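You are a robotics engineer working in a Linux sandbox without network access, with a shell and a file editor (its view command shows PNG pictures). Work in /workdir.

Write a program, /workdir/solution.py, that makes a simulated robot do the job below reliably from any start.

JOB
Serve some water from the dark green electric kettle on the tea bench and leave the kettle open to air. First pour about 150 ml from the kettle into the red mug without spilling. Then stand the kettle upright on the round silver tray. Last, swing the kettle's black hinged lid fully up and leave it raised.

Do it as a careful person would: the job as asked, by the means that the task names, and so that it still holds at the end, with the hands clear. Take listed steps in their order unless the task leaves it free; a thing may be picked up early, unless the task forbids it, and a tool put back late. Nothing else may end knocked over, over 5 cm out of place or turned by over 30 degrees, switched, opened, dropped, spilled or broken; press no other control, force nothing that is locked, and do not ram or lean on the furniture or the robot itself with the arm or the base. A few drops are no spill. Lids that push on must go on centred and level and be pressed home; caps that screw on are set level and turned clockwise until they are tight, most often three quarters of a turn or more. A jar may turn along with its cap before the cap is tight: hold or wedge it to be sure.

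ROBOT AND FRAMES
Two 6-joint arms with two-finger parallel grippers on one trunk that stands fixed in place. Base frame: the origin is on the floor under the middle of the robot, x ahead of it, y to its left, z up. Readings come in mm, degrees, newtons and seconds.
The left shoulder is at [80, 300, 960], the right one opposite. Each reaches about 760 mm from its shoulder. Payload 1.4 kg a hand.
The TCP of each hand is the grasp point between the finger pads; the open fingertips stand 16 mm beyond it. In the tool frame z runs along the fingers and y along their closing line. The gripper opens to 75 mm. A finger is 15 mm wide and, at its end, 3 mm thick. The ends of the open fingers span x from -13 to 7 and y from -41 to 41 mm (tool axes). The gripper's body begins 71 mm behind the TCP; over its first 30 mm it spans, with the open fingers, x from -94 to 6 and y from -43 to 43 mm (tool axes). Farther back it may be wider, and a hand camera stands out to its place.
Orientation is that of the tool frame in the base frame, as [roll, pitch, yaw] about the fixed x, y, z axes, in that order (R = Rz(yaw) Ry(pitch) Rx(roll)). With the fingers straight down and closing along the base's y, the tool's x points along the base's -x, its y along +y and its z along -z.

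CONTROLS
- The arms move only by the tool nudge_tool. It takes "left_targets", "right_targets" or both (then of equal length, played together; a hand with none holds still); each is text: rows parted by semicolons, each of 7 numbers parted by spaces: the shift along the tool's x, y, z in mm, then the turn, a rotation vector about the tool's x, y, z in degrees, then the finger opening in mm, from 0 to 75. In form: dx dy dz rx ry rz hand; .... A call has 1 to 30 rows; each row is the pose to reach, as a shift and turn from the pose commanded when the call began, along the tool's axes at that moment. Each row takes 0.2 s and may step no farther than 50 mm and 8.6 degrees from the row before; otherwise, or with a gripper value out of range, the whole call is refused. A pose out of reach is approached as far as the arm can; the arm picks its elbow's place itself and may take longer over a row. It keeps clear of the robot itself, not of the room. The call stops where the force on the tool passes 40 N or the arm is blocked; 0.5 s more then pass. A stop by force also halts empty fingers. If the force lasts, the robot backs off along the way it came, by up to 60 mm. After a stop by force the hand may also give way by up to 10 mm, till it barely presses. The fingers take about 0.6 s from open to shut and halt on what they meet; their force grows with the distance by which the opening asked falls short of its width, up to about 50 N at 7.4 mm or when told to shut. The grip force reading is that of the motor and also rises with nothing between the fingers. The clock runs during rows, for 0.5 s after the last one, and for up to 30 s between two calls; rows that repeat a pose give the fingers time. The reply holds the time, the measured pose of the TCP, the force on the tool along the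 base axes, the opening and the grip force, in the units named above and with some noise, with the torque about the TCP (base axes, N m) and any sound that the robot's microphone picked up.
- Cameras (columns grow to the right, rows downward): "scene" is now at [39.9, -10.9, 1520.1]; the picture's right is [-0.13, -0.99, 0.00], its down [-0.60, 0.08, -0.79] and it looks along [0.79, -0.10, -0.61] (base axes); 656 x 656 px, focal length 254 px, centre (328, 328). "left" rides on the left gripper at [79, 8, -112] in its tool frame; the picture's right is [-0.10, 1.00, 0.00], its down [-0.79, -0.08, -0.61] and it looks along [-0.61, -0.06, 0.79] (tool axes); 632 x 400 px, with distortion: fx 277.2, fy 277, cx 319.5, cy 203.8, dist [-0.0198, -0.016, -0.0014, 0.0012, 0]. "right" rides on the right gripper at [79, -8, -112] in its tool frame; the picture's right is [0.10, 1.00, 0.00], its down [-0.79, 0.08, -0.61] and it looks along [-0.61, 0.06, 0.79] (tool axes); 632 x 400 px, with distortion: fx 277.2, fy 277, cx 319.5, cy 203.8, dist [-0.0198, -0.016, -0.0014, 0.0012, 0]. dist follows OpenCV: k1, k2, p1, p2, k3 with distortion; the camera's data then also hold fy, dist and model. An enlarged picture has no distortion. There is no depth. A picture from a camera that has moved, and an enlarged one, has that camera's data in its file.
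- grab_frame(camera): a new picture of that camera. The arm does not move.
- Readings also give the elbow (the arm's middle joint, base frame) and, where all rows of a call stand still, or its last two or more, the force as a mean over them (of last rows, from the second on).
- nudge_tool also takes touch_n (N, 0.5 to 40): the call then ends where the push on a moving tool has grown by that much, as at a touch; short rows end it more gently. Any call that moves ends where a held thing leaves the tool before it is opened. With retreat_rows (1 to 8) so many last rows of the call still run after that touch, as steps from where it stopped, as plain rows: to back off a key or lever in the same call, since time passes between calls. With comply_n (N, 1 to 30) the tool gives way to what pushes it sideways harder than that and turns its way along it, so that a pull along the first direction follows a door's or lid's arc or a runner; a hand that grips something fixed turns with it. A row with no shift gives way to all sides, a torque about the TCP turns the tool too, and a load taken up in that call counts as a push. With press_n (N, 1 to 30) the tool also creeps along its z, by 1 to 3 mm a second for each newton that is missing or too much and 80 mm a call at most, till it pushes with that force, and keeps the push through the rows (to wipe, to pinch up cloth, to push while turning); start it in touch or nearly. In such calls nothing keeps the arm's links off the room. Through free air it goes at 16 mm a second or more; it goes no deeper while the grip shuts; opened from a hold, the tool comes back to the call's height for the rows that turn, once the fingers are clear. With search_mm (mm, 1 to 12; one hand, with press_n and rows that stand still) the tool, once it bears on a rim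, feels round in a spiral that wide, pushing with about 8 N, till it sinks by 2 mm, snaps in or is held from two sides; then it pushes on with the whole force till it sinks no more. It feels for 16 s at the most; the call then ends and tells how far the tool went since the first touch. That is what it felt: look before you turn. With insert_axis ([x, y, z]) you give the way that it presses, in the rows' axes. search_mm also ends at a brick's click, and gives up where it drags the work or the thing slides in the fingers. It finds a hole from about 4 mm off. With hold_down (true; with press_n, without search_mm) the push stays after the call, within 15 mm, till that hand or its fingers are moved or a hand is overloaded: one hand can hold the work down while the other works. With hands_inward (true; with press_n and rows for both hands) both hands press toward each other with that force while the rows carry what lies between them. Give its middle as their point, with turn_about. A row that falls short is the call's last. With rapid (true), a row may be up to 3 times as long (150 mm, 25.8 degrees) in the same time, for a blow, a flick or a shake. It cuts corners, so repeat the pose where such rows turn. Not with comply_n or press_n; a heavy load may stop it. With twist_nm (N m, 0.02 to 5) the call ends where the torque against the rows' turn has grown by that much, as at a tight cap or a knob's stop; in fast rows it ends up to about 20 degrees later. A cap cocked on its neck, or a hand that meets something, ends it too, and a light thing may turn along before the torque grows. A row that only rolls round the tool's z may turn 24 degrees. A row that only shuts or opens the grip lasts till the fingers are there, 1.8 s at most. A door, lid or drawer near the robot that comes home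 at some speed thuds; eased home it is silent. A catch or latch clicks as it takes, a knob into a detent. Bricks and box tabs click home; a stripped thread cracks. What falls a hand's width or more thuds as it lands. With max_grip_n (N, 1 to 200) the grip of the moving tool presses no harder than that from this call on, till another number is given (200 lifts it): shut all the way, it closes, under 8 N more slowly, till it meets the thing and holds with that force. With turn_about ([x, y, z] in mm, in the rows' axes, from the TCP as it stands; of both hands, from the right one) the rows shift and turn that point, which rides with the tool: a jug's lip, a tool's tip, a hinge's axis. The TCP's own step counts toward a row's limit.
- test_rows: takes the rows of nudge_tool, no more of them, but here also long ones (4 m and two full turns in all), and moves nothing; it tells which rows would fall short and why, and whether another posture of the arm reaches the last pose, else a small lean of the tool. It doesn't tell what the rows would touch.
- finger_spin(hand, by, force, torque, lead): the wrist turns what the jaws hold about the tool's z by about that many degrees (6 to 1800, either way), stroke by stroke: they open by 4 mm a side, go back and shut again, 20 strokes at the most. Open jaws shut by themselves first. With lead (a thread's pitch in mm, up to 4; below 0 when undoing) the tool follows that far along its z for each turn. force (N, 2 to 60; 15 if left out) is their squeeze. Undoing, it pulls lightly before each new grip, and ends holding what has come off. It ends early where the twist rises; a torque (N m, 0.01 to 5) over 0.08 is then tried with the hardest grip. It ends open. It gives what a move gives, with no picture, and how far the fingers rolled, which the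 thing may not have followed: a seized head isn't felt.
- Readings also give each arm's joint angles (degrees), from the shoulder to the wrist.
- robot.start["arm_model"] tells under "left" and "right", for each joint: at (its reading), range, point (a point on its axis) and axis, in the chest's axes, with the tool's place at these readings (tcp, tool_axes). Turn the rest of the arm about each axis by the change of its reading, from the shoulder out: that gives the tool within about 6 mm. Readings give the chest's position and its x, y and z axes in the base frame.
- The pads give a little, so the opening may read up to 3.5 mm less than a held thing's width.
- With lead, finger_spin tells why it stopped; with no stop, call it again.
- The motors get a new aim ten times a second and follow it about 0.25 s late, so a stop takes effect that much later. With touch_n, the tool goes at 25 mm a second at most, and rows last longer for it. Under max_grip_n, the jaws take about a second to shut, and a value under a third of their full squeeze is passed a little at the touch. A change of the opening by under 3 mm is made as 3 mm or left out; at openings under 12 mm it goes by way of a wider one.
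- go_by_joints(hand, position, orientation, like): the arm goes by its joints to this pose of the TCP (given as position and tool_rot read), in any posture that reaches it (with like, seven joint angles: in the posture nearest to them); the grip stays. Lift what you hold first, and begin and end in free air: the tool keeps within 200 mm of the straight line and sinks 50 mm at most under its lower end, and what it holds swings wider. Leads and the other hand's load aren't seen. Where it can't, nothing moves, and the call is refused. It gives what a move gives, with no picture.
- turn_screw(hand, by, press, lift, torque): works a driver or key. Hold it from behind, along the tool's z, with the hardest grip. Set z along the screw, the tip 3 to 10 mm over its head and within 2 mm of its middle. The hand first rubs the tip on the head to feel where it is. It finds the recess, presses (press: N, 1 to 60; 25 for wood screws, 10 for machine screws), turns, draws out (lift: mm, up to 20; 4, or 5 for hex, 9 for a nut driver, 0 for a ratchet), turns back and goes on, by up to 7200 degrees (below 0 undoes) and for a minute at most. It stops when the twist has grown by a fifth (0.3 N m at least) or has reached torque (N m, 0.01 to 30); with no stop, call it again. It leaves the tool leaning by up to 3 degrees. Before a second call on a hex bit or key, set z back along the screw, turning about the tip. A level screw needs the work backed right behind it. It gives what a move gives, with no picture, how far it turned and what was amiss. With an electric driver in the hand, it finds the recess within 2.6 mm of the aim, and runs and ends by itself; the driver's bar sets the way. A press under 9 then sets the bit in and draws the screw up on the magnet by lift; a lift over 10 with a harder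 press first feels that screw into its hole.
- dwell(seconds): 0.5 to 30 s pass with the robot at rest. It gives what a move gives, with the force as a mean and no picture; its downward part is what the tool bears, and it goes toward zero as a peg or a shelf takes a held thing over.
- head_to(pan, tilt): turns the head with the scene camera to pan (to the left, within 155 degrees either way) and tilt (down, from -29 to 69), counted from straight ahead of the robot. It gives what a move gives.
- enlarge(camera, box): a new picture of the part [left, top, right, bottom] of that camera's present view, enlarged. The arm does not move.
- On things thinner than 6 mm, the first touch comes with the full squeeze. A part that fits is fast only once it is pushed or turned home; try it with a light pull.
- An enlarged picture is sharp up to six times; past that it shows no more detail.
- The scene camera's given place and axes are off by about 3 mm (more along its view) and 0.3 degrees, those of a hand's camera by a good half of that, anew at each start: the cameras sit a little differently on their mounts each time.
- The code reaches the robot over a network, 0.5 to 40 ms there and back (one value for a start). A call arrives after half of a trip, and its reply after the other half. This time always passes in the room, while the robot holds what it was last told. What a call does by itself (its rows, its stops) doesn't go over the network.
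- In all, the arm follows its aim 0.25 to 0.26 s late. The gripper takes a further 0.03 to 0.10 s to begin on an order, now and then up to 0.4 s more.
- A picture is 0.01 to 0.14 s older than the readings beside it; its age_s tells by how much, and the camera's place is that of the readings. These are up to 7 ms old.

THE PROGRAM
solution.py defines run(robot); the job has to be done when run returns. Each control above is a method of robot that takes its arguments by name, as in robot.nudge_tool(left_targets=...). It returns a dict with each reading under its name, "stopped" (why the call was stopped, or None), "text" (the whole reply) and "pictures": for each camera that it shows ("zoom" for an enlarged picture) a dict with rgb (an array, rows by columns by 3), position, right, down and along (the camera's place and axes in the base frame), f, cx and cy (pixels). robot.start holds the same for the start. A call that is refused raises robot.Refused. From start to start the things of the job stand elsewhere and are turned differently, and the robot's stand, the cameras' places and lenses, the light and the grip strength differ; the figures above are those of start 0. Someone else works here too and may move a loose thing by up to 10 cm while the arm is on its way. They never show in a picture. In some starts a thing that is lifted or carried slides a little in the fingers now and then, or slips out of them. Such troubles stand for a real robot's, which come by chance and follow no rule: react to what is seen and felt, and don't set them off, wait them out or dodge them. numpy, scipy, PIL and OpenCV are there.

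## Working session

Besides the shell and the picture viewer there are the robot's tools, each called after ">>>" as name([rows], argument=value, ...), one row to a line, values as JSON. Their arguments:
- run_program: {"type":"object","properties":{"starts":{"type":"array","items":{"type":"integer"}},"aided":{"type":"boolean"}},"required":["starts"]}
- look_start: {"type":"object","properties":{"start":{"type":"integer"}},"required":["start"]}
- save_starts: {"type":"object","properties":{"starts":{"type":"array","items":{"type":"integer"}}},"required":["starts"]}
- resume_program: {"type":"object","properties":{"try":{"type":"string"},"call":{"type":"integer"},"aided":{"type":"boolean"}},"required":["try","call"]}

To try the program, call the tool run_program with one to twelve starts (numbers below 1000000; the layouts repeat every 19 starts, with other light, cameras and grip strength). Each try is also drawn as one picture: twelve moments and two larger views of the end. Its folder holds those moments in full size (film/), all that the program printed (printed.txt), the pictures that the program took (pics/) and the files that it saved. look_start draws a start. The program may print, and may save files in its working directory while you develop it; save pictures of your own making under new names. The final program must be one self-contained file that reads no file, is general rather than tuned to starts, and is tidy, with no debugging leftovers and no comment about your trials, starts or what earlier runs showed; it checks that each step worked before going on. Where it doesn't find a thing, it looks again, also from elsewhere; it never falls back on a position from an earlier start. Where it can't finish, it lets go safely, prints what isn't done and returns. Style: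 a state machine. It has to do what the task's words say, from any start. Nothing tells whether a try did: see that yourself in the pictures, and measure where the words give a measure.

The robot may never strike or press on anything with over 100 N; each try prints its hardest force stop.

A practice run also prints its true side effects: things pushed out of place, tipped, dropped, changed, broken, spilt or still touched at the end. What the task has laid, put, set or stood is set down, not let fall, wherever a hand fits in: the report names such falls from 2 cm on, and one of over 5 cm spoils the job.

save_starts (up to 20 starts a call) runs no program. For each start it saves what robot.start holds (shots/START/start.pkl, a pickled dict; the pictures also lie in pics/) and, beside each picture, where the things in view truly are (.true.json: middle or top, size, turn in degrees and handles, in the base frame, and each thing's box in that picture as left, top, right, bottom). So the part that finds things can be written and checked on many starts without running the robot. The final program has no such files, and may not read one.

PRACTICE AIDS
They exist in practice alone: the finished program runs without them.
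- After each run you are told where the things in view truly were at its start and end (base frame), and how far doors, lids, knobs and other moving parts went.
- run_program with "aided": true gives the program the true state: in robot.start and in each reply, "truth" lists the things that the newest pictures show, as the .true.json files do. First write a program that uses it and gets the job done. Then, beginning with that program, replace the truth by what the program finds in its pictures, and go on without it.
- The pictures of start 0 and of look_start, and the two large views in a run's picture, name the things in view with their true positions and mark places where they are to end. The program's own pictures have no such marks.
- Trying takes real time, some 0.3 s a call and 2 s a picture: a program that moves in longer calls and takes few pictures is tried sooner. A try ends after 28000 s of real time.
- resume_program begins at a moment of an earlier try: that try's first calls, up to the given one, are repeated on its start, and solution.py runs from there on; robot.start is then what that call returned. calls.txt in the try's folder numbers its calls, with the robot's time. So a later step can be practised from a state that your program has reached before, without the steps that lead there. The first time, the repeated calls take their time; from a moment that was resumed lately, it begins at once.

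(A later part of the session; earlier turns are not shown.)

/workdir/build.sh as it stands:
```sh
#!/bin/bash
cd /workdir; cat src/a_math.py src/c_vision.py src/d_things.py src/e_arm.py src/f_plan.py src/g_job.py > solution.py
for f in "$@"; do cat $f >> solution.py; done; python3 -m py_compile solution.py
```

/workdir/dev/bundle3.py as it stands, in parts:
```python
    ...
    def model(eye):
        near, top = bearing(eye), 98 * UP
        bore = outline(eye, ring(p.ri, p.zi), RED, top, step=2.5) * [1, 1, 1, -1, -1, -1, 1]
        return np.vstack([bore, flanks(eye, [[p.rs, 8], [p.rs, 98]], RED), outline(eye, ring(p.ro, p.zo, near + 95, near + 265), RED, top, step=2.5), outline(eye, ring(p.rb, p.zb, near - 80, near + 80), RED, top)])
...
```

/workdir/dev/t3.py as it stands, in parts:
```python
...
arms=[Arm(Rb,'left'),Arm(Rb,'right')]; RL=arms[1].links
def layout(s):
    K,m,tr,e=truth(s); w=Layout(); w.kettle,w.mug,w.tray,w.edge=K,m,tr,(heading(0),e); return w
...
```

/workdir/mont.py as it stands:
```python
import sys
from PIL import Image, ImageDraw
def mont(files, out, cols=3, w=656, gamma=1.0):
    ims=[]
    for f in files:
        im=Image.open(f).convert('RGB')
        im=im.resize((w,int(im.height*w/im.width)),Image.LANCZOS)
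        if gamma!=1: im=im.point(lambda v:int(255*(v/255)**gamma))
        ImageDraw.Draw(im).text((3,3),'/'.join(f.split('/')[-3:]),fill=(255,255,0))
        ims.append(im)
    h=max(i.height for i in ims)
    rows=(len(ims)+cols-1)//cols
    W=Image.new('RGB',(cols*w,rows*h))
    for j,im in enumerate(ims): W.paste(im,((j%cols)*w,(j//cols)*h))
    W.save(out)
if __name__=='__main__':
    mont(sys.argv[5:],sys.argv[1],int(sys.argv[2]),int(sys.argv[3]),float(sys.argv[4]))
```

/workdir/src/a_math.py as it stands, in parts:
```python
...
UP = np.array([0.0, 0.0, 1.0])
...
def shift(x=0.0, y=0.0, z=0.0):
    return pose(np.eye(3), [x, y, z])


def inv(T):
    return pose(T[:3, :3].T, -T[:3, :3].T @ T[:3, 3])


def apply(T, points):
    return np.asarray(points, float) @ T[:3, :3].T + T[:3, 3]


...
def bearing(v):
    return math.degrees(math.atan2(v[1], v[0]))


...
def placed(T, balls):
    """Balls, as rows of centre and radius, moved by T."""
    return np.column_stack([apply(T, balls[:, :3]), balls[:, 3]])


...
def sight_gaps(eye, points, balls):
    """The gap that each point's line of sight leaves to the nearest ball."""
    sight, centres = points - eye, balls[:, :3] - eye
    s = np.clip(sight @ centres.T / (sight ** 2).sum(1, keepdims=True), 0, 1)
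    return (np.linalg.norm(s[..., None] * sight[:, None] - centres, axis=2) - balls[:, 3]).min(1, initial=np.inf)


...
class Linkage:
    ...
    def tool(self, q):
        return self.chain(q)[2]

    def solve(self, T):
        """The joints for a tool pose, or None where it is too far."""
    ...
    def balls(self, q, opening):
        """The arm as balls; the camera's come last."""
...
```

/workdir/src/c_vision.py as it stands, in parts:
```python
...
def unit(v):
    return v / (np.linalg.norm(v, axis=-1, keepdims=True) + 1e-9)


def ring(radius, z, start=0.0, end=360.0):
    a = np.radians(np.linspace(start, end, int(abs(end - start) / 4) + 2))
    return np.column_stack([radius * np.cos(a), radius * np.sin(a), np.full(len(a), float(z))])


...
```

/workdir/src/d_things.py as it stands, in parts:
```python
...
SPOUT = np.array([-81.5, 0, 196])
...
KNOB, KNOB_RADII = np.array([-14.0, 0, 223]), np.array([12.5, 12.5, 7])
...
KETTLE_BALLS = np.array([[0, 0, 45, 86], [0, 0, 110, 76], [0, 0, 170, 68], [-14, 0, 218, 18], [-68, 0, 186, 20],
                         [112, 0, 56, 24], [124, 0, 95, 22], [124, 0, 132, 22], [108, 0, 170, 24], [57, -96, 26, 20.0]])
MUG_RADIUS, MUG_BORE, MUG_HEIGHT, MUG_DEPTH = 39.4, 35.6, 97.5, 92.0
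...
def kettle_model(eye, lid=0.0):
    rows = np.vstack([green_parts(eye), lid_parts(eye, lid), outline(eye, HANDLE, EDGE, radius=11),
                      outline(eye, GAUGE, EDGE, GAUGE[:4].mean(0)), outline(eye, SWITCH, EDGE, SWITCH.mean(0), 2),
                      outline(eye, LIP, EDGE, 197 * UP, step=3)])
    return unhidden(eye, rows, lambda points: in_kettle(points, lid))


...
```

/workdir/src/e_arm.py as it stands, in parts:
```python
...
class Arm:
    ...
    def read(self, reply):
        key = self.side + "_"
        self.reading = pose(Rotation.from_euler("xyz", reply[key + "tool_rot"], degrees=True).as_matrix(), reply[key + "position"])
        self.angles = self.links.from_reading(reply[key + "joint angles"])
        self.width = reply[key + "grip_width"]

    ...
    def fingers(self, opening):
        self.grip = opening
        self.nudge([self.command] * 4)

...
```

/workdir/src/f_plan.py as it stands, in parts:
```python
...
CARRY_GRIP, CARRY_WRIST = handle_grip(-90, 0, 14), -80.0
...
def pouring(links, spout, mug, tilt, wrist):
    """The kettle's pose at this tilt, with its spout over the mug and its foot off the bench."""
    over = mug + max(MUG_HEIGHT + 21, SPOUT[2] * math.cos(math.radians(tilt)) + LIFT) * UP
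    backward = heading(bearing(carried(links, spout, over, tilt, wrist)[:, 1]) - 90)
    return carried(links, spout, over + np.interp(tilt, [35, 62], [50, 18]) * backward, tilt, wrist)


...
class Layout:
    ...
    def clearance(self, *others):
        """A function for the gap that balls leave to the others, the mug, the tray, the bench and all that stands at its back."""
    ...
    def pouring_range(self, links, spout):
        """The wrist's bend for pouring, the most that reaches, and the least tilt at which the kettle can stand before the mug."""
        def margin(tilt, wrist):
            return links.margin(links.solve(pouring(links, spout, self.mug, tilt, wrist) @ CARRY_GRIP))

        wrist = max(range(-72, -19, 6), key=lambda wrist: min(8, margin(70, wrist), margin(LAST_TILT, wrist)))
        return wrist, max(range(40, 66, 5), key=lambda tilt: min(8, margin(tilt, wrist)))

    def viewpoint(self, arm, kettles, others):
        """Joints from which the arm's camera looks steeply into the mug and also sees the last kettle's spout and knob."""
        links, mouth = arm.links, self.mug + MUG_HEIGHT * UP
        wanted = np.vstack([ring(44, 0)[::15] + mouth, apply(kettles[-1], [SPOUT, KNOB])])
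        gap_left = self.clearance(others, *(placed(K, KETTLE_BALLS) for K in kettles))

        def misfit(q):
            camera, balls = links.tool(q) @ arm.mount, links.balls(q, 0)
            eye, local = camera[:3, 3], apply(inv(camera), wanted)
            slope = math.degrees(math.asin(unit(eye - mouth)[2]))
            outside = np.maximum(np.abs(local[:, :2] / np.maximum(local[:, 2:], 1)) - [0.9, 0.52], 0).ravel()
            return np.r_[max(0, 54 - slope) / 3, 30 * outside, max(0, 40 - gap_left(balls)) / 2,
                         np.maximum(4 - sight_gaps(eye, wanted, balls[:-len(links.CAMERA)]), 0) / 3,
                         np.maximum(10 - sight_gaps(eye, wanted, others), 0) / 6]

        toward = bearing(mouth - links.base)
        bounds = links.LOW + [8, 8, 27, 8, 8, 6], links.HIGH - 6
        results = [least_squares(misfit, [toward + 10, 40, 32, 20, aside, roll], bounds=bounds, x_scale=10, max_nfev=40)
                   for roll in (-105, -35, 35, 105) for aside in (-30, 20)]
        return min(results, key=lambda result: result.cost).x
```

View /workdir/start0/pics/000_scene.png

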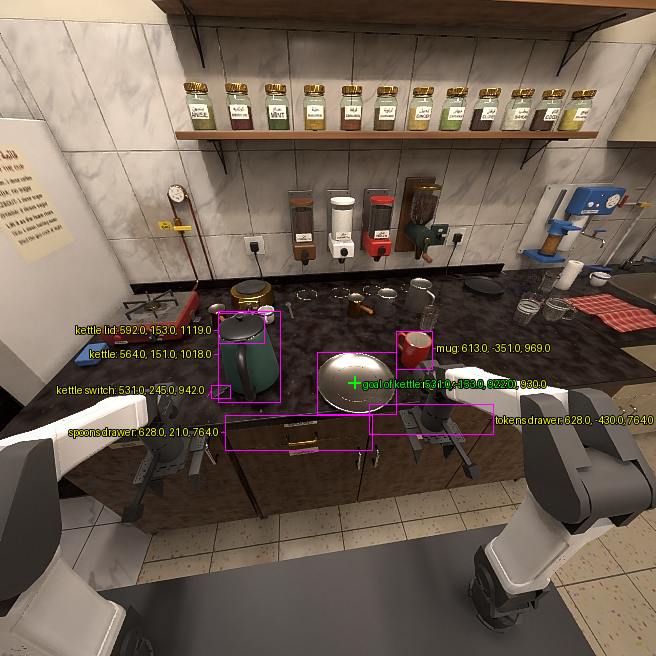

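```bash
cd /workdir && python3 mont.py /tmp/m.png 3 600 1 runs/028_start16/fit_{006,011,035,038,016,019}.jpg; cat dev/c1.py; echo ------; cat dev/c2.py; echo -----; cat dev/c3.py
```

```text
exec(open('/workdir/dev/vlib.py').read())
# pour views: camera frame from the true kettle/mug is unknown -> report relative spout error along/across the sight
def variants():
    yield 'base',kettle_model,mug_model
    def k2(eye,lid=0):
        r=kettle_model(eye,lid); r[:,6]=EDGE; return r
    yield 'edge',k2,mug_model
    def k3(eye,lid=0):
        r=kettle_model(eye,lid); return r[r[:,6]==EDGE]
    yield 'nogreen',k3,mug_model
    def m2(eye):
        r=mug_model(eye); r[:,6]=EDGE; return r
    yield 'mugedge',k2,m2
for run,d in dumps(sys.argv[1]):
    ks=[e for e in d if e['who']=='pour' and e['K'] is not None and e['found']>80][4::4]; ms={e['call']:e for e in d if e['name']=='mug'}
    if not ks: continue
    for name,km,mm in variants():
        o=[]
        for e in ks:
            v=dumpview(e); K,a,n=fit([v],km,e['T'],spread(8,3,SPOUT),(8,3)); M,b,m=fit([v],mm,ms[e['call']]['T'],spread(20,[2,2,.01],MUG_HEIGHT*UP),(8,3))
            eye=v.frame[:3,3]; top=apply(M,MUG_HEIGHT*UP); s=unit(top-eye)
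            err=(apply(K,SPOUT)-top)-(apply(e['K'],SPOUT)-e['mug']-MUG_HEIGHT*UP)
            o.append([err@s,np.linalg.norm(err-s*(err@s)),100*a/n,100*b/m,np.linalg.norm(top-eye)-np.linalg.norm(e['mug']+MUG_HEIGHT*UP-eye)])
        o=np.array(o); print(run,name,'along',o[:,0],'across %.1f found %d %d mugdist %.1f'%tuple(o[:,1:].mean(0)))
------
exec(open('/workdir/dev/vlib.py').read())
# mean residual by part, poses refitted
def parts(rows):
    p=rows[:,:3]; r=np.hypot(p[:,0],p[:,1]); lab=np.full(len(p),'other',object)
    lab[(rows[:,6]==GREEN)]='flank'; lab[(rows[:,6]==GREEN)&(p[:,2]<17)]='foot'; lab[(rows[:,6]==GREEN)&(p[:,2]>193.5)]='top'
    e=rows[:,6]==EDGE
    lab[e&(p[:,2]>195)&(p[:,2]<206)&(r<62)]='lid'; lab[e&(p[:,2]>212)]='knob'; lab[e&(np.abs(p[:,2]-197)<.01)]='lip'
    h=e&(p[:,0]>58)&(np.abs(p[:,1])<12)&(p[:,2]<192); lab[h]='handle'
    lab[h&(p[:,2]>70)&(p[:,2]<155)&(rows[:,3]>0.6)]='bar out'; lab[h&(p[:,2]>70)&(p[:,2]<155)&(rows[:,3]<-0.6)]='bar in'; lab[h&(p[:,2]>70)&(p[:,2]<155)&(np.abs(rows[:,3])<0.6)]='bar side'
    lab[h&(p[:,2]>160)&(rows[:,5]>.3)]='h top up'; lab[h&(p[:,2]>160)&(rows[:,5]<-.3)]='h top dn'; lab[h&(p[:,2]<66)&(rows[:,5]>.3)]='h low up'; lab[h&(p[:,2]<66)&(rows[:,5]<-.3)]='h low dn'
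    lab[e&(p[:,1]<-55)&(p[:,2]>31)&(p[:,2]<146)&(p[:,0]<5)]='gauge'; lab[e&(p[:,2]==28)]='switch'
    return lab
acc={}
for run,d in dumps(sys.argv[1]):
    for e in d:
        if e['name']!='kettle' or e['found']<80 or e['lid'] or (e['who']=='pour' and e['call']%4): continue
        v=dumpview(e); T,a,n=fit([v],kettle_model,e['T'],spread(8,3,BAR),(8,3))
        rows,res=residuals(v,kettle_model,T); lab=parts(rows)
        acc.setdefault(e['who'],{}).setdefault('%',[]).append(100*a/n)
        for l in set(lab):
            if np.isfinite(res[lab==l]).sum()>4: acc[e['who']].setdefault(l,[]).append(np.nanmedian(res[lab==l]))
for who,a in acc.items(): print(who,' | '.join('%s %.1f±%.1f'%(l,np.mean(x),np.std(x)) for l,x in sorted(a.items())))
-----
exec(open('/workdir/dev/vlib.py').read())
acc={}
for run,d in dumps(sys.argv[1]):
    for e in d:
        if e['name']!='mug' or e['found']<100 or (e['who']=='mug_in' and e['call']%3) or e['f']<400: continue
        v=dumpview(e); T,a,n=fit([v],mug_model,e['T'],spread(20,[2,2,.01],MUG_HEIGHT*UP),(8,3))
        rows,res=residuals(v,mug_model,T,2); p=rows[:,:3]; r=np.hypot(p[:,0],p[:,1]); eye=apply(inv(T),v.frame[:3,3]); c=(p[:,:2]@unit(eye[:2]))/r
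        lab=np.full(len(p),'flank lo',object); lab[p[:,2]>50]='flank hi'; top=np.abs(p[:,2]-MUG_HEIGHT)<.01
        lab[top&(r<37.5)]='bore side'; lab[top&(r<37.5)&(c>.6)]='bore near'; lab[top&(r<37.5)&(c<-.6)]='bore far'; lab[top&(r>37.5)]='rim side'; lab[top&(r>37.5)&(c<-.6)]='rim far'; lab[p[:,2]<5]='foot side'; lab[(p[:,2]<5)&(c>.7)]='foot near'
        A=acc.setdefault(e['who']+run[-2:],{}); A.setdefault('%',[]).append(100*a/n); A.setdefault('lean',[]).append(lean(T))
        for l in set(lab):
            if np.isfinite(res[lab==l]).sum()>3: A.setdefault(l,[]).append(np.nanmedian(res[lab==l]))
for who,a in acc.items(): print(who,' | '.join('%s %.1f'%(l,np.mean(x)) for l,x in sorted(a.items())))
```

View /tmp/m.png

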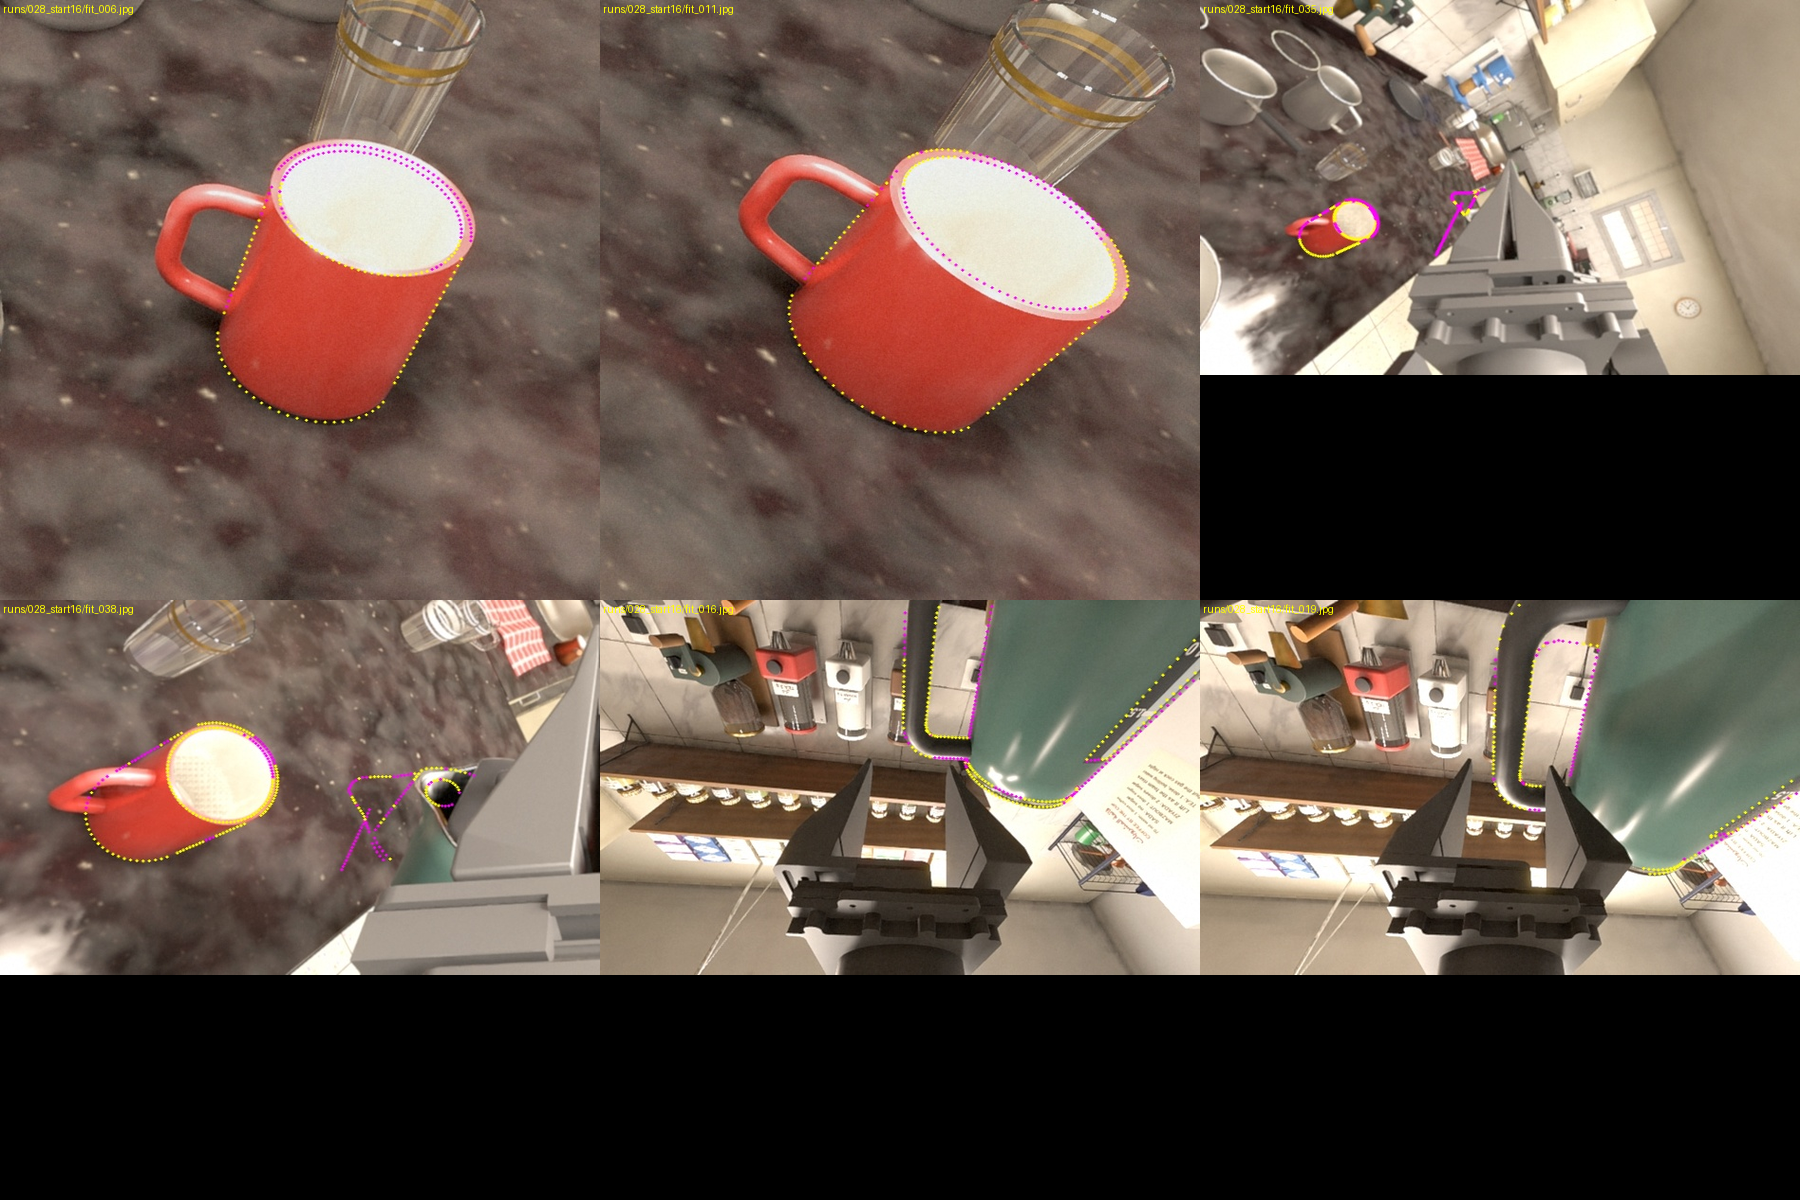

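```bash
cd /workdir && cat dev/embed.py; awk '/== open_lid/{f=1} f' runs/028_start2/log.txt | cut -c1-230; tail -22 runs/028_start2/calls.txt | cut -c1-150; cat shots/2/pics/000_scene.true.json 2>/dev/null | head -c 2500; ls shots/2 shots/2/pics
```

```text
import sys,pickle,base64
a,more=pickle.load(open(sys.argv[1],'rb'))
for v in more.values():
    if isinstance(v,dict) and 'rgb' in v: v['shape']=v.pop('rgb').shape
print('''
def restore(robot):
    import base64
    a, more = pickle.loads(base64.b64decode("%s"))
    for v in more.values():
        if isinstance(v, dict) and "shape" in v: v["rgb"] = np.zeros(v["shape"], np.uint8)
    arms = [Arm(robot, "left"), Arm(robot, "right")]
    for arm in arms: vars(arm).update(a[arm.side])
    return arms[0], arms[1], more
''' % base64.b64encode(pickle.dumps((a,more))).decode())
 121 191.9 == open_lid trueK [ 564.3 -102.8  923.9] yaw -130 lean 0.2 lid -0.0
 122 197.4     mv right pos [ 451.7 -266.1 1071.7] err [-1.3 -2.2 -0.5] dq [-0.2 -0.6  0.5 -0.1 -0.8  0.1] lag 9 w 53.6 load [0. 0. 0.] 
 123 198.2     mv right pos [ 451.7 -266.1 1071.7] err [-1.3 -2.2 -0.5] dq [-0.2 -0.6  0.5 -0.1 -0.8  0.1] lag 9 w 53.6 load [0. 0. 0.] trueK [ 565.1 -102.7  924. ] yaw -130 lean 0.0 lid -0.0
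 124 198.9     mv right pos [ 453.  -263.1 1071.9] err [ 0.1  0.7 -0.3] dq [ 0.2 -0.  -0.  -0.  -0.3  0.2] lag 10 w 53.6 load [0. 0. 0.] trueK [ 565.1 -102.7  924. ] yaw -130 lean 0.0 lid -0.0
 125 198.9   fit grasp kettle 170/261  [560.1 -85.1 914.6] moved 19/3.0 vs true [ 0.9 20.6 -3.7] [-0.2 -2.7  1. ]
 125 198.9   correct right bias [ 3.1  2.8 -5.5  3.5 -4.2  2.5]
 126 201.2     mv right pos [ 470.4 -225.8 1042. ] err [0.8 2.7 4.2] dq [ 0.2  0.3 -0.8  0.2  0.8  0. ] lag 19 w 53.6 load [0. 0. 0.] trueK [ 565.1 -102.7  924. ] yaw -130 lean 0.0 lid -0.0
 127 202.0     mv right pos [ 471.  -227.3 1038.8] err [1.3 1.2 0.9] dq [ 0.1  0.4 -0.4 -0.2  0.3  0.2] lag 18 w 53.6 load [0. 0. 0.] trueK [ 565.1 -102.7  924. ] yaw -130 lean 0.0 lid -0.0
 128 202.7     mv right pos [ 471.  -229.1 1037. ] err [ 1.4 -0.6 -0.9] dq [-0.1  0.4 -0.2 -0.1  0.   0. ] lag 18 w 53.6 load [0. 0. 0.] trueK [ 565.1 -102.7  924. ] yaw -130 lean 0.0 lid -0.0
 129 202.7   fit grasp kettle 162/248  [ 559.6 -106.2  915.8] moved 11/1.1 vs true [-4.4 -5.8 -9.2] [-0.9  0.5  0.2]
 129 202.7   correct right bias [ 1.6  3.4 -4.3  4.3 -2.5  0.6]
 130 204.7     mv right pos [ 488.8 -188.6 1026.5] err [-1.  -2.6  2.6] dq [-0.3 -0.6  0.2  0.3  0.  -0.4] lag 21 w 53.6 load [0. 0. 0.] trueK [ 565.1 -102.7  924. ] yaw -130 lean 0.0 lid -0.0
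 131 205.4     mv right pos [ 488.8 -186.5 1023.6] err [-0.9 -0.4 -0.3] dq [-0.  -0.2  0.3 -0.  -0.1  0. ] lag 20 w 53.6 load [0. 0. 0.] trueK [ 565.1 -102.7  924. ] yaw -130 lean 0.0 lid -0.0
 132 206.9   fingers 0.0 right pos [ 489.  -186.5 1022.2] err [-0.7 -0.4 -1.7] dq [-0.  -0.   0.3 -0.  -0.1  0. ] lag 19 w 20.5 load [0. 0. 0.] trueK [ 565.1 -102.6  924. ] yaw -130 lean 0.0 lid -0.0
 133 207.6     mv right pos [ 488.9 -186.5 1022.9] err [-0.1  0.   0.7] dq [ 0.  -0.1  0.   0.   0.   0. ] lag 17 w 20.5 load [0. 0. 0.] trueK [ 565.1 -102.6  924. ] yaw -130 lean 0.0 lid -0.0
 134 212.1     mv left pos [ 507.6  -32.8 1182.1] err [-2.7  2.8 -3.7] dq [-0.  -0.7  1.1  0.3  0.4 -0.2] lag 35 w 49.7 load [0. 0. 0.] 
 135 212.8     mv left pos [ 507.3  -32.6 1183. ] err [-3.   3.  -2.8] dq [-0.  -0.8  1.1  0.3  0.4 -0.2] lag 34 w 49.7 load [0. 0. 0.] trueK [ 565.1 -102.6  924. ] yaw -130 lean 0.0 lid -0.0
 136 213.5     mv left pos [ 510.   -34.5 1187. ] err [-0.3  1.1  1.1] dq [-0.  -0.2  0.1  0.   0.4 -0.2] lag 33 w 49.7 load [0. 0. 0.] trueK [ 565.1 -102.6  924. ] yaw -130 lean 0.0 lid -0.0
 137 213.5   fit grasp kettle 184/223  [ 575.4 -112.7  910.2] moved 21/4.0 vs true [ 5.6  0.6 -9.5] [ 2.7 -2.2 -2.2]
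 137 213.5   correct left bias [-0.2 -1.6  1.1 -0.7  0.3 -2.4]
 138 215.8     mv left pos [ 539.3  -62.9 1157.8] err [-1.2 -1.6  3.6] dq [-0.3 -0.1 -0.1 -0.2  0.3  0.3] lag 9 w 49.7 load [0. 0. 0.] trueK [ 565.1 -102.6  924. ] yaw -130 lean 0.0 lid -0.0
 139 216.6     mv left pos [ 541.   -61.5 1155.8] err [ 0.5 -0.3  1.6] dq [ 0.1  0.1 -0.1 -0.2 -0.4  0.2] lag 9 w 49.7 load [0. 0. 0.] trueK [ 565.1 -102.6  924. ] yaw -130 lean 0.0 lid -0.0
 140 216.6   fit grasp kettle 138/184  [ 574.5 -102.7  925.7] moved 9/3.1 vs true [2.7 4.1 0.3] [ 3.   0.5 -0.6]
 140 216.6   correct left bias [ 0.3 -2.8  3.5 -2.6 -0.4 -1.8]
 141 218.5     mv left pos [ 577.2  -92.9 1148.5] err [ 0.5 -1.   4.9] dq [ 0.   0.1 -0.7 -0.1 -0.2 -0.2] lag 9 w 49.7 load [0. 0. 0.] trueK [ 565.1 -102.6  924. ] yaw -130 lean 0.0 lid -0.0
 142 219.2     mv left pos [ 577.6  -92.6 1147.2] err [ 0.8 -0.6  3.6] dq [ 0.   0.1 -0.5 -0.2 -0.1  0.1] lag 8 w 49.7 load [0. 0. 0.] trueK [ 565.1 -102.6  924. ] yaw -130 lean 0.0 lid -0.0
 143 219.9     mv left pos [ 577.8  -91.9 1142.6] err [ 1.1  0.1 -1. ] dq [ 0.1  0.1  0.1 -0.3 -0.2 -0.1] lag 10 w 49.7 load [0. 0. 0.] trueK [ 565.1 -102.6  924. ] yaw -130 lean 0.0 lid -0.0
 144 221.5   fingers 0.0 left pos [ 576.6  -93.8 1143.4] err [-0.2 -1.8 -0.2] dq [ 0.   0.1  0.1 -0.5 -0.6 -0.1] lag 10 w 22.3 load [0. 0. 0.] trueK [ 565.1 -102.6  924. ] yaw -130 lean 0.0 lid -0.0
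 145 222.2     mv left pos [ 575.7  -94.9 1143.4] err [-0.9 -1.1  0. ] dq [-0.1  0.   0.   0.  -0.1  0. ] lag 15 w 22.3 load [0. 0. 0.] trueK [ 565.1 -102.6  924. ] yaw -130 lean 0.0 lid 0.0
 146 223.9     mv right pos [ 489.5 -187.3 1021.6] err [ 0.4 -0.8 -0.6] dq [ 0.   0.  -0.2  0.6 -0.5  0.1] lag 45 w 20.5 load [-0. -0. -5.] trueK [ 565.1 -102.6  924. ] yaw -130 lean 0.0 lid 0.0
 147 226.4     mv left pos [ 573.8  -96.9 1145.1] err [-0.9 -0.7 -3.1] dq [ 0.2 -0.1  0.8 -0.6 -0.6 -2.7] lag 42 w 22.3 load [0. 0. 2.] trueK [ 564.6 -102.4  924.2] yaw -130 lean 0.1 lid 0.1
 148 228.9     mv left pos [ 572.6  -98.6 1148. ] err [-0.8 -1.  -4.9] dq [ 0.3 -0.   0.7 -0.3 -0.8 -2.6] lag 71 w 22.3 load [0. 0. 4.] trueK [ 564.8 -100.9  925.6] yaw -130 lean 1.3 lid 0.1
 149 231.9 STOPPED stopped in row 10 (left hand): the arm was blocked; the commanded pose is now the measured one
 149 231.9 == recover trueK [565.  -99.5 926.6] yaw -130 lean 2.3 lid 0.0
 149 231.9 end trueK [565.  -99.5 926.6] yaw -130 lean 2.3 lid 0.0
128 202.7 s nudge_tool
129 202.7 s enlarge
130 204.7 s nudge_tool
131 205.4 s nudge_tool
132 206.9 s nudge_tool
133 207.6 s nudge_tool
134 212.1 s nudge_tool
135 212.8 s nudge_tool
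136 213.5 s nudge_tool
137 213.5 s enlarge
138 215.8 s nudge_tool
139 216.6 s nudge_tool
140 216.6 s enlarge
141 218.5 s nudge_tool
142 219.2 s nudge_tool
143 219.9 s nudge_tool
144 221.5 s nudge_tool
145 222.2 s nudge_tool
146 223.9 s nudge_tool
147 226.4 s nudge_tool
148 228.9 s nudge_tool
149 231.9 s nudge_tool
{"time_s": 0.0, "things": [{"name": "kettle", "centre": [568.0, 227.0, 1018.0], "size": [219.0, 156.0, 196.0], "yaw": -88.0, "tilt": 0, "foot_top_z": [920.0, 1116.0], "handles": [[570.0, 133.0, 1033.0]], "box": [222, 298, 307, 377]}, {"name": "mug", "centre": [620.0, -337.0, 969.0], "size": [117.0, 78.0, 98.0], "yaw": -106.0, "tilt": 0, "foot_top_z": [920.0, 1018.0], "handles": [[606.0, -386.0, 976.0]], "box": [437, 325, 484, 365]}, {"name": "serving tray", "top": [572.0, -102.0, 922.0], "size": [140.0, 140.0], "yaw": 88.0}, {"name": "kettle lid", "centre": [568.0, 255.0, 1119.0], "handles": [[567.0, 271.0, 1142.0]], "moves": "turns", "axis": [1.0, 0.03, 0.0], "pivot": [569.0, 197.0, 1119.0], "now": -0.0, "shut_open": [0.0, 82.0], "box": [231, 293, 278, 320]}, {"name": "kettle switch", "centre": [472.0, 200.0, 942.0], "handles": [[468.0, 197.0, 946.0]], "moves": "turns", "axis": [0.52, -0.85, 0.0], "pivot": [505.0, 220.0, 942.0], "now": -0.0, "shut_open": [0.0, 14.0], "box": [268, 369, 280, 384]}, {"name": "serving tray", "centre": [572.0, -102.0, 930.0], "size": [230.0, 230.0, 20.0], "yaw": 88.0, "tilt": 0, "foot_top_z": [920.0, 940.0], "box": [342, 334, 422, 394]}, {"name": "tokens drawer", "centre": [628.0, -330.0, 764.0], "handles": [[450.0, -330.0, 762.0]], "moves": "slides", "axis": [-1.0, 0.0, 0.0], "now": 0.0, "shut_open": [0.0, 336.0], "box": [375, 409, 530, 440]}, {"name": "spoons drawer", "centre": [628.0, 121.0, 764.0], "handles": [[450.0, 121.0, 762.0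]], "moves": "slides", "axis": [-1.0, 0.0, 0.0], "now": 0.0, "shut_open": [0.0, 336.0], "box": [249, 398, 378, 428]}]}shots/2:
pics
start.pkl

shots/2/pics:
000_left.json
000_left.png
000_left.true.json
000_right.json
000_right.png
000_right.true.json
000_scene.json
000_scene.png
000_scene.true.json
```

```bash
cd /workdir && cat dev/t6.py; cat dev/lay.py | head -40; cat shots/0/pics/000_left.json; echo; cat runs/028_start1/pics/005*.json | head -c 700; ls runs/028_start1/pics | head -8
```

```text
__name__='x'
exec(open('/workdir/dev/t3.py').read())
L=arms[0]; LL=L.links
for s in range(19):
    w=layout(s); t=time.time()
    wr,t0=w.pouring_range(RL,SPOUT)
    A=shift(z=LIFT)@carried(RL,np.zeros(3),w.lifting_spot(RL))@CARRY_GRIP
    r=w.route(RL,A,pouring(RL,SPOUT,w.mug,t0,wr)@CARRY_GRIP)
    back=w.route(RL,pouring(RL,SPOUT,w.mug,max(t0,55),wr)@CARRY_GRIP,carried(RL,np.zeros(3),w.tray+LIFT*UP)@CARRY_GRIP)
    Ks=[r[-1]@inv(CARRY_GRIP)]+[pouring(RL,SPOUT,w.mug,a,wr) for a in (max(t0,50),70,100,85)]
    others=np.vstack([RL.balls(RL.solve(K@CARRY_GRIP),22) for K in Ks])
    q=w.viewpoint(L,Ks,others); C=LL.tool(q)@L.mount; mouth=w.mug+MUG_HEIGHT*UP
    g=w.clearance(others,*(placed(K,KETTLE_BALLS) for K in Ks))(LL.balls(q,0))
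    vis=[]
    for K in Ks:
        P=apply(K,kettle_model(apply(inv(K),C[:3,3]))[:,:3]); loc=apply(inv(C),P)
        ok=(np.abs(loc[:,:2]/loc[:,2:])<[1.1,.7]).all(1)&(loc[:,2]>0)&(sight_gaps(C[:3,3],P,np.vstack([LL.balls(q,0)[:-3],RL.balls(RL.solve(K@CARRY_GRIP),22)]))>0)
        vis.append(int(ok.sum()))
    m=apply(inv(C),mouth)
    print(s,wr,t0,'route',int(w.ease(RL,r)),int(w.ease(RL,back)),'q',q.round(),'elev %d dist %d gap %d'%(math.degrees(math.asin(unit(C[:3,3]-mouth)[2])),np.linalg.norm(C[:3,3]-mouth),g),vis,(m[:2]/m[2]),'%.1fs'%(time.time()-t))
import sys; sys.path.insert(0,'dev')
from ana import *
for i in range(19):
    t={x['name']:x for x in json.load(open(f'shots/{i}/pics/000_scene.true.json'))['things']}
    K,m,tr,dx=layouts()[i]
    g=t.get('tea glass',{})
    print(i,'K',K[:2,3],'%5.0f'%t['kettle']['yaw'],'mug',m[:2],'%5.0f'%t['mug']['yaw'],'d %.0f'%np.linalg.norm(m[:2]-[60,300]),'tray',tr[:2],'d %.0f'%np.linalg.norm(tr[:2]-[60,300]),'drawer',t['spoons drawer']['handles'][0], 'glass',g.get('centre'))
print([ (x['name']) for x in json.load(open(f'shots/1/pics/000_scene.true.json'))['things']])
print(t['spoons drawer']); print(t['kettle lid']); print(t['kettle switch'])
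{"position": [229.1, 308.4, 996.2], "right": [0.1029, 0.9946, 0.0042], "down": [0.7788, -0.0832, 0.6217], "along": [0.6187, -0.0607, -0.7833], "f": 277.2, "cx": 319.5, "cy": 203.8, "fy": 277.0, "dist": [-0.0198, -0.016, -0.0014, 0.0012, 0], "model": "radial", "age_s": 0.095}
{"position": [35.2, -0.1, 1508.9], "right": [-0.0013, -1.0, 0.0], "down": [-0.708, 0.0009, -0.7062], "along": [0.7062, -0.0009, -0.708], "f": 307.8, "cx": 328.0, "cy": 328.0, "age_s": 0.022}000_left.json
000_left.png
000_right.json
000_right.png
000_scene.json
000_scene.png
005_scene.json
005_scene.png
```

```bash
cd /workdir && sed -n 1,25p dev/t3.py; python3 dev/lay.py | head -19 | cut -c1-110; cat > dev/t10.py <<'E'
__name__='x'
exec(open('/workdir/dev/t3.py').read())
L=arms[0]; LL=L.links; EYE=np.array([35,0,1509.])
def share(model,T,balls):
    P=apply(T,model(apply(inv(T),EYE))[:,:3]); return int(100*(sight_gaps(EYE,P,balls)>0).mean())
for s in range(19):
    w=layout(s); t=time.time()
    wr,t0=w.pouring_range(RL,SPOUT)
    Ks=[pouring(RL,SPOUT,w.mug,a,wr) for a in (t0,55,70,100,85)]
    others=np.vstack([RL.balls(RL.solve(K@CARRY_GRIP),22) for K in Ks])
    q=w.viewpoint(L,Ks,others); C=LL.tool(q)@L.mount; mouth=w.mug+MUG_HEIGHT*UP
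    lb=LL.balls(q,0)
    print(s,wr,t0,'elev %d dist %d'%(math.degrees(math.asin(unit(C[:3,3]-mouth)[2])),np.linalg.norm(C[:3,3]-mouth)),'kettle',[share(kettle_model,K,np.vstack([lb,RL.balls(RL.solve(K@CARRY_GRIP),22)])) for K in Ks],
      'mug',[share(mug_model,shift(*w.mug),np.vstack([lb,RL.balls(RL.solve(K@CARRY_GRIP),22),placed(K,KETTLE_BALLS)])) for K in Ks], share(mug_model,shift(*w.mug),lb))
E
python3 dev/t10.py
```

```text
__name__='x'
exec(open('/workdir/dev/t1.py').read())
class Rb: start=pickle.load(open('shots/0/start.pkl','rb'))
arms=[Arm(Rb,'left'),Arm(Rb,'right')]; RL=arms[1].links
def layout(s):
    K,m,tr,e=truth(s); w=Layout(); w.kettle,w.mug,w.tray,w.edge=K,m,tr,(heading(0),e); return w
def desc(G): return '(%d,%d)'%(round(wrap(bearing(G[:,2])-180)),round(-math.degrees(math.asin(G[2,2]))))
def plan_turns(w):
    o=''
    for i in range(4):
        if w.can_take(RL,w.kettle): break
        arm,G,path=w.turning(arms); w.kettle=path[-1]
        o+=' %s%s->%s %d'%(arm.side[0],desc(G),w.kettle[:2,3].round(),bearing(w.kettle[:,0]))
    else: o+=' FAIL'
    spot=w.lifting_spot(RL); K=carried(RL,np.zeros(3),spot); path=w.slide_to(K)
    return o+' | take wr %d spot %s sag %d ease %d'%(RL.solve(w.kettle@CARRY_GRIP)[4],spot[:2].round(),sag(RL,RL.solve(K@CARRY_GRIP),inv(CARRY_GRIP)),w.ease(RL,[T@CARRY_GRIP for T in path]))
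if len(sys.argv)>1 and sys.argv[1]=='a':
  for s in range(19):
    w=layout(s); t=time.time(); o=plan_turns(w)+' %.1fs || '%(time.time()-t)
    for wr in (-84,-76):
        K=carried(RL,np.zeros(3),w.tray+4*UP,wrist=wr); q=RL.solve(K@CARRY_GRIP); sc,h,k=w.opening(arms,K)
        o+=' [%d m%d s%d: %d %s %d]'%(wr,RL.margin(q),sag(RL,q,inv(CARRY_GRIP)),sc,desc(h),-math.degrees(math.asin(k[2,2])))
    print(s,o)
0 K [593. 154.]  -174 mug [ 596. -361.]    30 d 851 tray [ 531. -153.] d 653 drawer [450.0, 21.0, 762.0] glass
1 K [550. 178.]   -90 mug [ 536. -327.]   104 d 787 tray [550. -60.] d 608 drawer [350.0, 121.0, 762.0] glass 
2 K [567. 256.]   -88 mug [ 625. -318.]  -106 d 838 tray [ 572. -102.] d 651 drawer [450.0, 121.0, 762.0] glas
3 K [624. 216.]  -179 mug [ 657. -201.]  -165 d 779 tray [611.  -8.] d 631 drawer [450.0, 221.0, 762.0] glass 
4 K [503. 154.]    91 mug [ 565. -284.]   -91 d 772 tray [550. -60.] d 608 drawer [350.0, 121.0, 762.0] glass 
5 K [485. 235.]  -163 mug [ 520. -336.]    71 d 785 tray [494. -93.] d 585 drawer [350.0, 71.0, 762.0] glass [
6 K [500. 228.]   -90 mug [ 491. -257.]   158 d 705 tray [500. -10.] d 538 drawer [300.0, 171.0, 762.0] glass 
7 K [554. 275.]  -178 mug [ 580. -288.]    17 d 785 tray [650. -60.] d 691 drawer [450.0, 121.0, 762.0] glass 
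8 K [466. 253.]   166 mug [ 484. -290.]   -87 d 726 tray [ 488. -102.] d 587 drawer [350.0, 171.0, 762.0] glas
9 K [444. 221.]    92 mug [ 504. -245.]   179 d 704 tray [438. -21.] d 496 drawer [350.0, 121.0, 762.0] glass 
10 K [531. 142.]  -174 mug [ 545. -344.]   140 d 806 tray [ 600. -110.] d 678 drawer [400.0, 71.0, 762.0] glas
11 K [550. 128.]   -90 mug [ 516. -388.]    49 d 825 tray [ 550. -110.] d 639 drawer [350.0, 71.0, 762.0] glas
12 K [597. 184.]   176 mug [ 616. -411.]  -124 d 902 tray [ 610. -148.] d 709 drawer [450.0, 21.0, 762.0] glas
13 K [550. 178.]   -90 mug [ 516. -333.]  -150 d 780 tray [ 426. -117.] d 555 drawer [350.0, 121.0, 762.0] gla
14 K [435. 216.]   -95 mug [ 417. -314.]  -108 d 711 tray [422. -88.] d 531 drawer [300.0, 121.0, 762.0] glass
15 K [482. 154.]  -178 mug [ 497. -283.]    60 d 729 tray [550. -60.] d 608 drawer [350.0, 121.0, 762.0] glass
16 K [550. 178.]   -90 mug [ 523. -314.]    67 d 769 tray [550. -60.] d 608 drawer [350.0, 121.0, 762.0] glass
17 K [435. 220.]   169 mug [ 478. -279.]   104 d 714 tray [500. -60.] d 569 drawer [300.0, 121.0, 762.0] glass
18 K [567. 232.]   164 mug [ 556. -320.]    -8 d 794 tray [597. -14.] d 622 drawer [450.0, 121.0, 762.0] glass
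0 -72 40 elev 43 dist 462 kettle [25, 32, 38, 25, 24] mug [100, 89, 62, 50, 69] 100
1 -72 40 elev 49 dist 480 kettle [40, 29, 34, 22, 26] mug [100, 100, 63, 62, 72] 100
2 -72 40 elev 45 dist 463 kettle [25, 32, 37, 27, 24] mug [100, 88, 62, 44, 67] 100
3 -54 40 elev 49 dist 470 kettle [52, 42, 36, 31, 26] mug [100, 100, 80, 68, 80] 100
4 -72 40 elev 50 dist 482 kettle [39, 28, 34, 23, 25] mug [100, 100, 62, 61, 72] 100
5 -72 40 elev 49 dist 481 kettle [42, 29, 33, 22, 26] mug [100, 100, 64, 61, 72] 100
6 -72 40 elev 52 dist 480 kettle [59, 31, 28, 22, 19] mug [100, 100, 58, 63, 62] 100
7 -72 40 elev 49 dist 478 kettle [35, 31, 35, 23, 22] mug [100, 96, 61, 60, 72] 100
8 -72 40 elev 51 dist 481 kettle [58, 32, 29, 22, 21] mug [100, 100, 59, 66, 65] 100
9 -72 40 elev 52 dist 480 kettle [58, 31, 28, 22, 21] mug [100, 100, 56, 61, 63] 100
10 -72 40 elev 47 dist 473 kettle [37, 30, 36, 23, 27] mug [100, 100, 62, 65, 73] 100
11 -72 40 elev 45 dist 467 kettle [33, 31, 36, 23, 27] mug [100, 98, 62, 66, 73] 100
12 -72 40 elev 40 dist 479 kettle [24, 35, 38, 27, 24] mug [100, 96, 67, 41, 68] 100
13 -72 40 elev 49 dist 479 kettle [44, 29, 33, 22, 26] mug [100, 100, 64, 61, 72] 100
14 -72 40 elev 53 dist 483 kettle [67, 49, 23, 25, 18] mug [100, 100, 67, 60, 65] 100
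15 -72 40 elev 52 dist 476 kettle [57, 31, 30, 22, 23] mug [100, 100, 59, 63, 65] 100
16 -72 40 elev 50 dist 479 kettle [46, 29, 32, 22, 25] mug [100, 100, 65, 60, 72] 100
17 -72 40 elev 52 dist 479 kettle [59, 33, 28, 21, 19] mug [100, 100, 59, 65, 64] 100
18 -72 40 elev 48 dist 474 kettle [37, 29, 35, 23, 26] mug [100, 100, 62, 63, 73] 100
```

```bash
cd /workdir && python3 - <<'E'
import re
s=open('src/f_plan.py').read()
a=s.index('    def viewpoint(')
s=s[:a]+'''    def viewpoint(self, arm, kettles, others):
        """Joints from which the arm's camera looks steeply into the mug and sees the kettles' tops well beside its own fingers."""
        links, mouth = arm.links, self.mug + MUG_HEIGHT * UP
        wanted = np.vstack([ring(44, 0)[::15] + mouth] + [apply(K, [SPOUT, KNOB]) for K in kettles])
        gap_left = self.clearance(others, *(placed(K, KETTLE_BALLS) for K in kettles))

        def misfit(q):
            camera, balls = links.tool(q) @ arm.mount, links.balls(q, 0)
            eye, local = camera[:3, 3], apply(inv(camera), wanted)
            slope = math.degrees(math.asin(unit(eye - mouth)[2]))
            outside = np.maximum(np.abs(local[:, :2] / np.maximum(local[:, 2:], 1)) - [0.88, 0.52], 0).ravel()
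            return np.r_[max(0, 54 - slope) / 3, 30 * outside, max(0, 45 - gap_left(balls)) / 2,
                         np.maximum(16 - sight_gaps(eye, wanted, balls[:-len(links.CAMERA)]), 0) / 4,
                         np.maximum(10 - sight_gaps(eye, wanted[:7], others), 0) / 6]

        toward = bearing(mouth - links.base)
        bounds = links.LOW + [8, 8, 27, 8, 8, 6], links.HIGH - 6
        results = [least_squares(misfit, [toward + 10, 40, 32, 20, aside, roll], bounds=bounds, x_scale=10, max_nfev=40)
                   for roll in (-105, -35, 35, 105) for aside in (-30, 20)]
        return min(results, key=lambda result: result.cost).x
'''
open('src/f_plan.py','w').write(s)
E
cat > dev/t6.py <<'E'
__name__='x'
exec(open('/workdir/dev/t3.py').read())
L=arms[0]; LL=L.links
for s in range(19):
    w=layout(s); t=time.time()
    wr,t0=w.pouring_range(RL,SPOUT)
    Ks=[pouring(RL,SPOUT,w.mug,a,wr) for a in (55,75,100)]
    others=np.vstack([RL.balls(RL.solve(K@CARRY_GRIP),22) for K in Ks])
    q=w.viewpoint(L,Ks,others); C=LL.tool(q)@L.mount; mouth=w.mug+MUG_HEIGHT*UP
    g=w.clearance(others,*(placed(K,KETTLE_BALLS) for K in Ks))(LL.balls(q,0))
    vis=[];gp=[]
    for K in Ks:
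        P=apply(K,kettle_model(apply(inv(K),C[:3,3]))[:,:3]); loc=apply(inv(C),P)
        ok=(np.abs(loc[:,:2]/loc[:,2:])<[1.1,.7]).all(1)&(loc[:,2]>0)&(sight_gaps(C[:3,3],P,np.vstack([LL.balls(q,0)[:-3],RL.balls(RL.solve(K@CARRY_GRIP),22)]))>0)
        vis.append(int(ok.sum())); gp.append(int(sight_gaps(C[:3,3],apply(K,[SPOUT,KNOB]),LL.balls(q,0)[:-3]).min()))
    m=apply(inv(C),mouth)
    print(s,'q',q.round(),'elev %d dist %d gap %d'%(math.degrees(math.asin(unit(C[:3,3]-mouth)[2])),np.linalg.norm(C[:3,3]-mouth),g),vis,gp,(m[:2]/m[2]),'%.1fs'%(time.time()-t))
E
python3 dev/t6.py
```

```text
0 q [-54.  35.  29.  31.  -4.  98.] elev 43 dist 485 gap 45 [351, 259, 123] [44, 49, 49] [-0.8 -0.4] 0.4s
1 q [-38.  40.  29.  16. -38. 112.] elev 49 dist 478 gap 44 [246, 264, 131] [20, 22, 22] [-0.8  0.1] 0.4s
2 q [-34.  41.  32.  14. -35. 106.] elev 43 dist 471 gap 44 [310, 304, 107] [28, 34, 34] [-0.8 -0.1] 0.4s
3 q [-30.  36.  31.  23. -25. 109.] elev 49 dist 474 gap 44 [279, 304, 184] [21, 27, 27] [-0.8  0. ] 0.4s
4 q [-35.  38.  29.  20. -37. 112.] elev 49 dist 479 gap 44 [231, 262, 135] [19, 22, 22] [-0.8  0.1] 0.4s
5 q [-40.  39.  29.  17. -36. 112.] elev 49 dist 478 gap 44 [235, 262, 132] [19, 22, 22] [-0.8  0.1] 0.4s
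6 q [-45.  24.  40.  31. -17. 110.] elev 53 dist 475 gap 45 [220, 272, 162] [18, 26, 26] [-0.7  0. ] 0.4s
7 q [-33.  40.  29.  15. -41. 112.] elev 48 dist 477 gap 44 [254, 268, 129] [20, 22, 22] [-0.8  0.1] 0.4s
8 q [-41.  29.  38.  24. -31. 112.] elev 51 dist 478 gap 44 [214, 273, 182] [17, 22, 22] [-0.7  0.1] 0.4s
9 q [-44.  29.  30.  37. -13. 106.] elev 53 dist 474 gap 44 [202, 260, 162] [17, 25, 25] [-0.8  0. ] 0.4s
10 q [-39.  40.  31.  10. -35. 109.] elev 46 dist 477 gap 45 [211, 247, 121] [18, 21, 21] [-0.8  0.1] 0.4s
11 q [-42.  44.  29.   8. -37. 109.] elev 45 dist 475 gap 45 [247, 255, 116] [20, 22, 23] [-0.8  0.1] 0.4s
12 q [-48.  37.  29.  20. -18. 111.] elev 42 dist 541 gap 98 [323, 249, 121] [36, 39, 39] [-0.8 -0.1] 0.4s
13 q [-40.  38.  29.  18. -36. 112.] elev 49 dist 478 gap 44 [232, 262, 134] [19, 22, 22] [-0.8  0.1] 0.4s
14 q [-55.  25.  37.  34. -11. 109.] elev 53 dist 473 gap 45 [232, 281, 162] [19, 27, 27] [-0.7  0. ] 0.4s
15 q [-43.  32.  29.  32. -23. 111.] elev 52 dist 478 gap 45 [200, 259, 162] [17, 23, 23] [-0.7  0.1] 0.4s
16 q [-40.  37.  29.  21. -34. 112.] elev 50 dist 479 gap 44 [224, 262, 143] [19, 22, 22] [-0.8  0.1] 0.4s
17 q [-47.  26.  37.  32. -15. 107.] elev 52 dist 473 gap 44 [229, 276, 162] [19, 27, 27] [-0.7  0. ] 0.4s
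18 q [-36.  41.  29.  13. -41. 112.] elev 48 dist 476 gap 44 [257, 269, 129] [21, 22, 22] [-0.8  0.1] 0.4s
```

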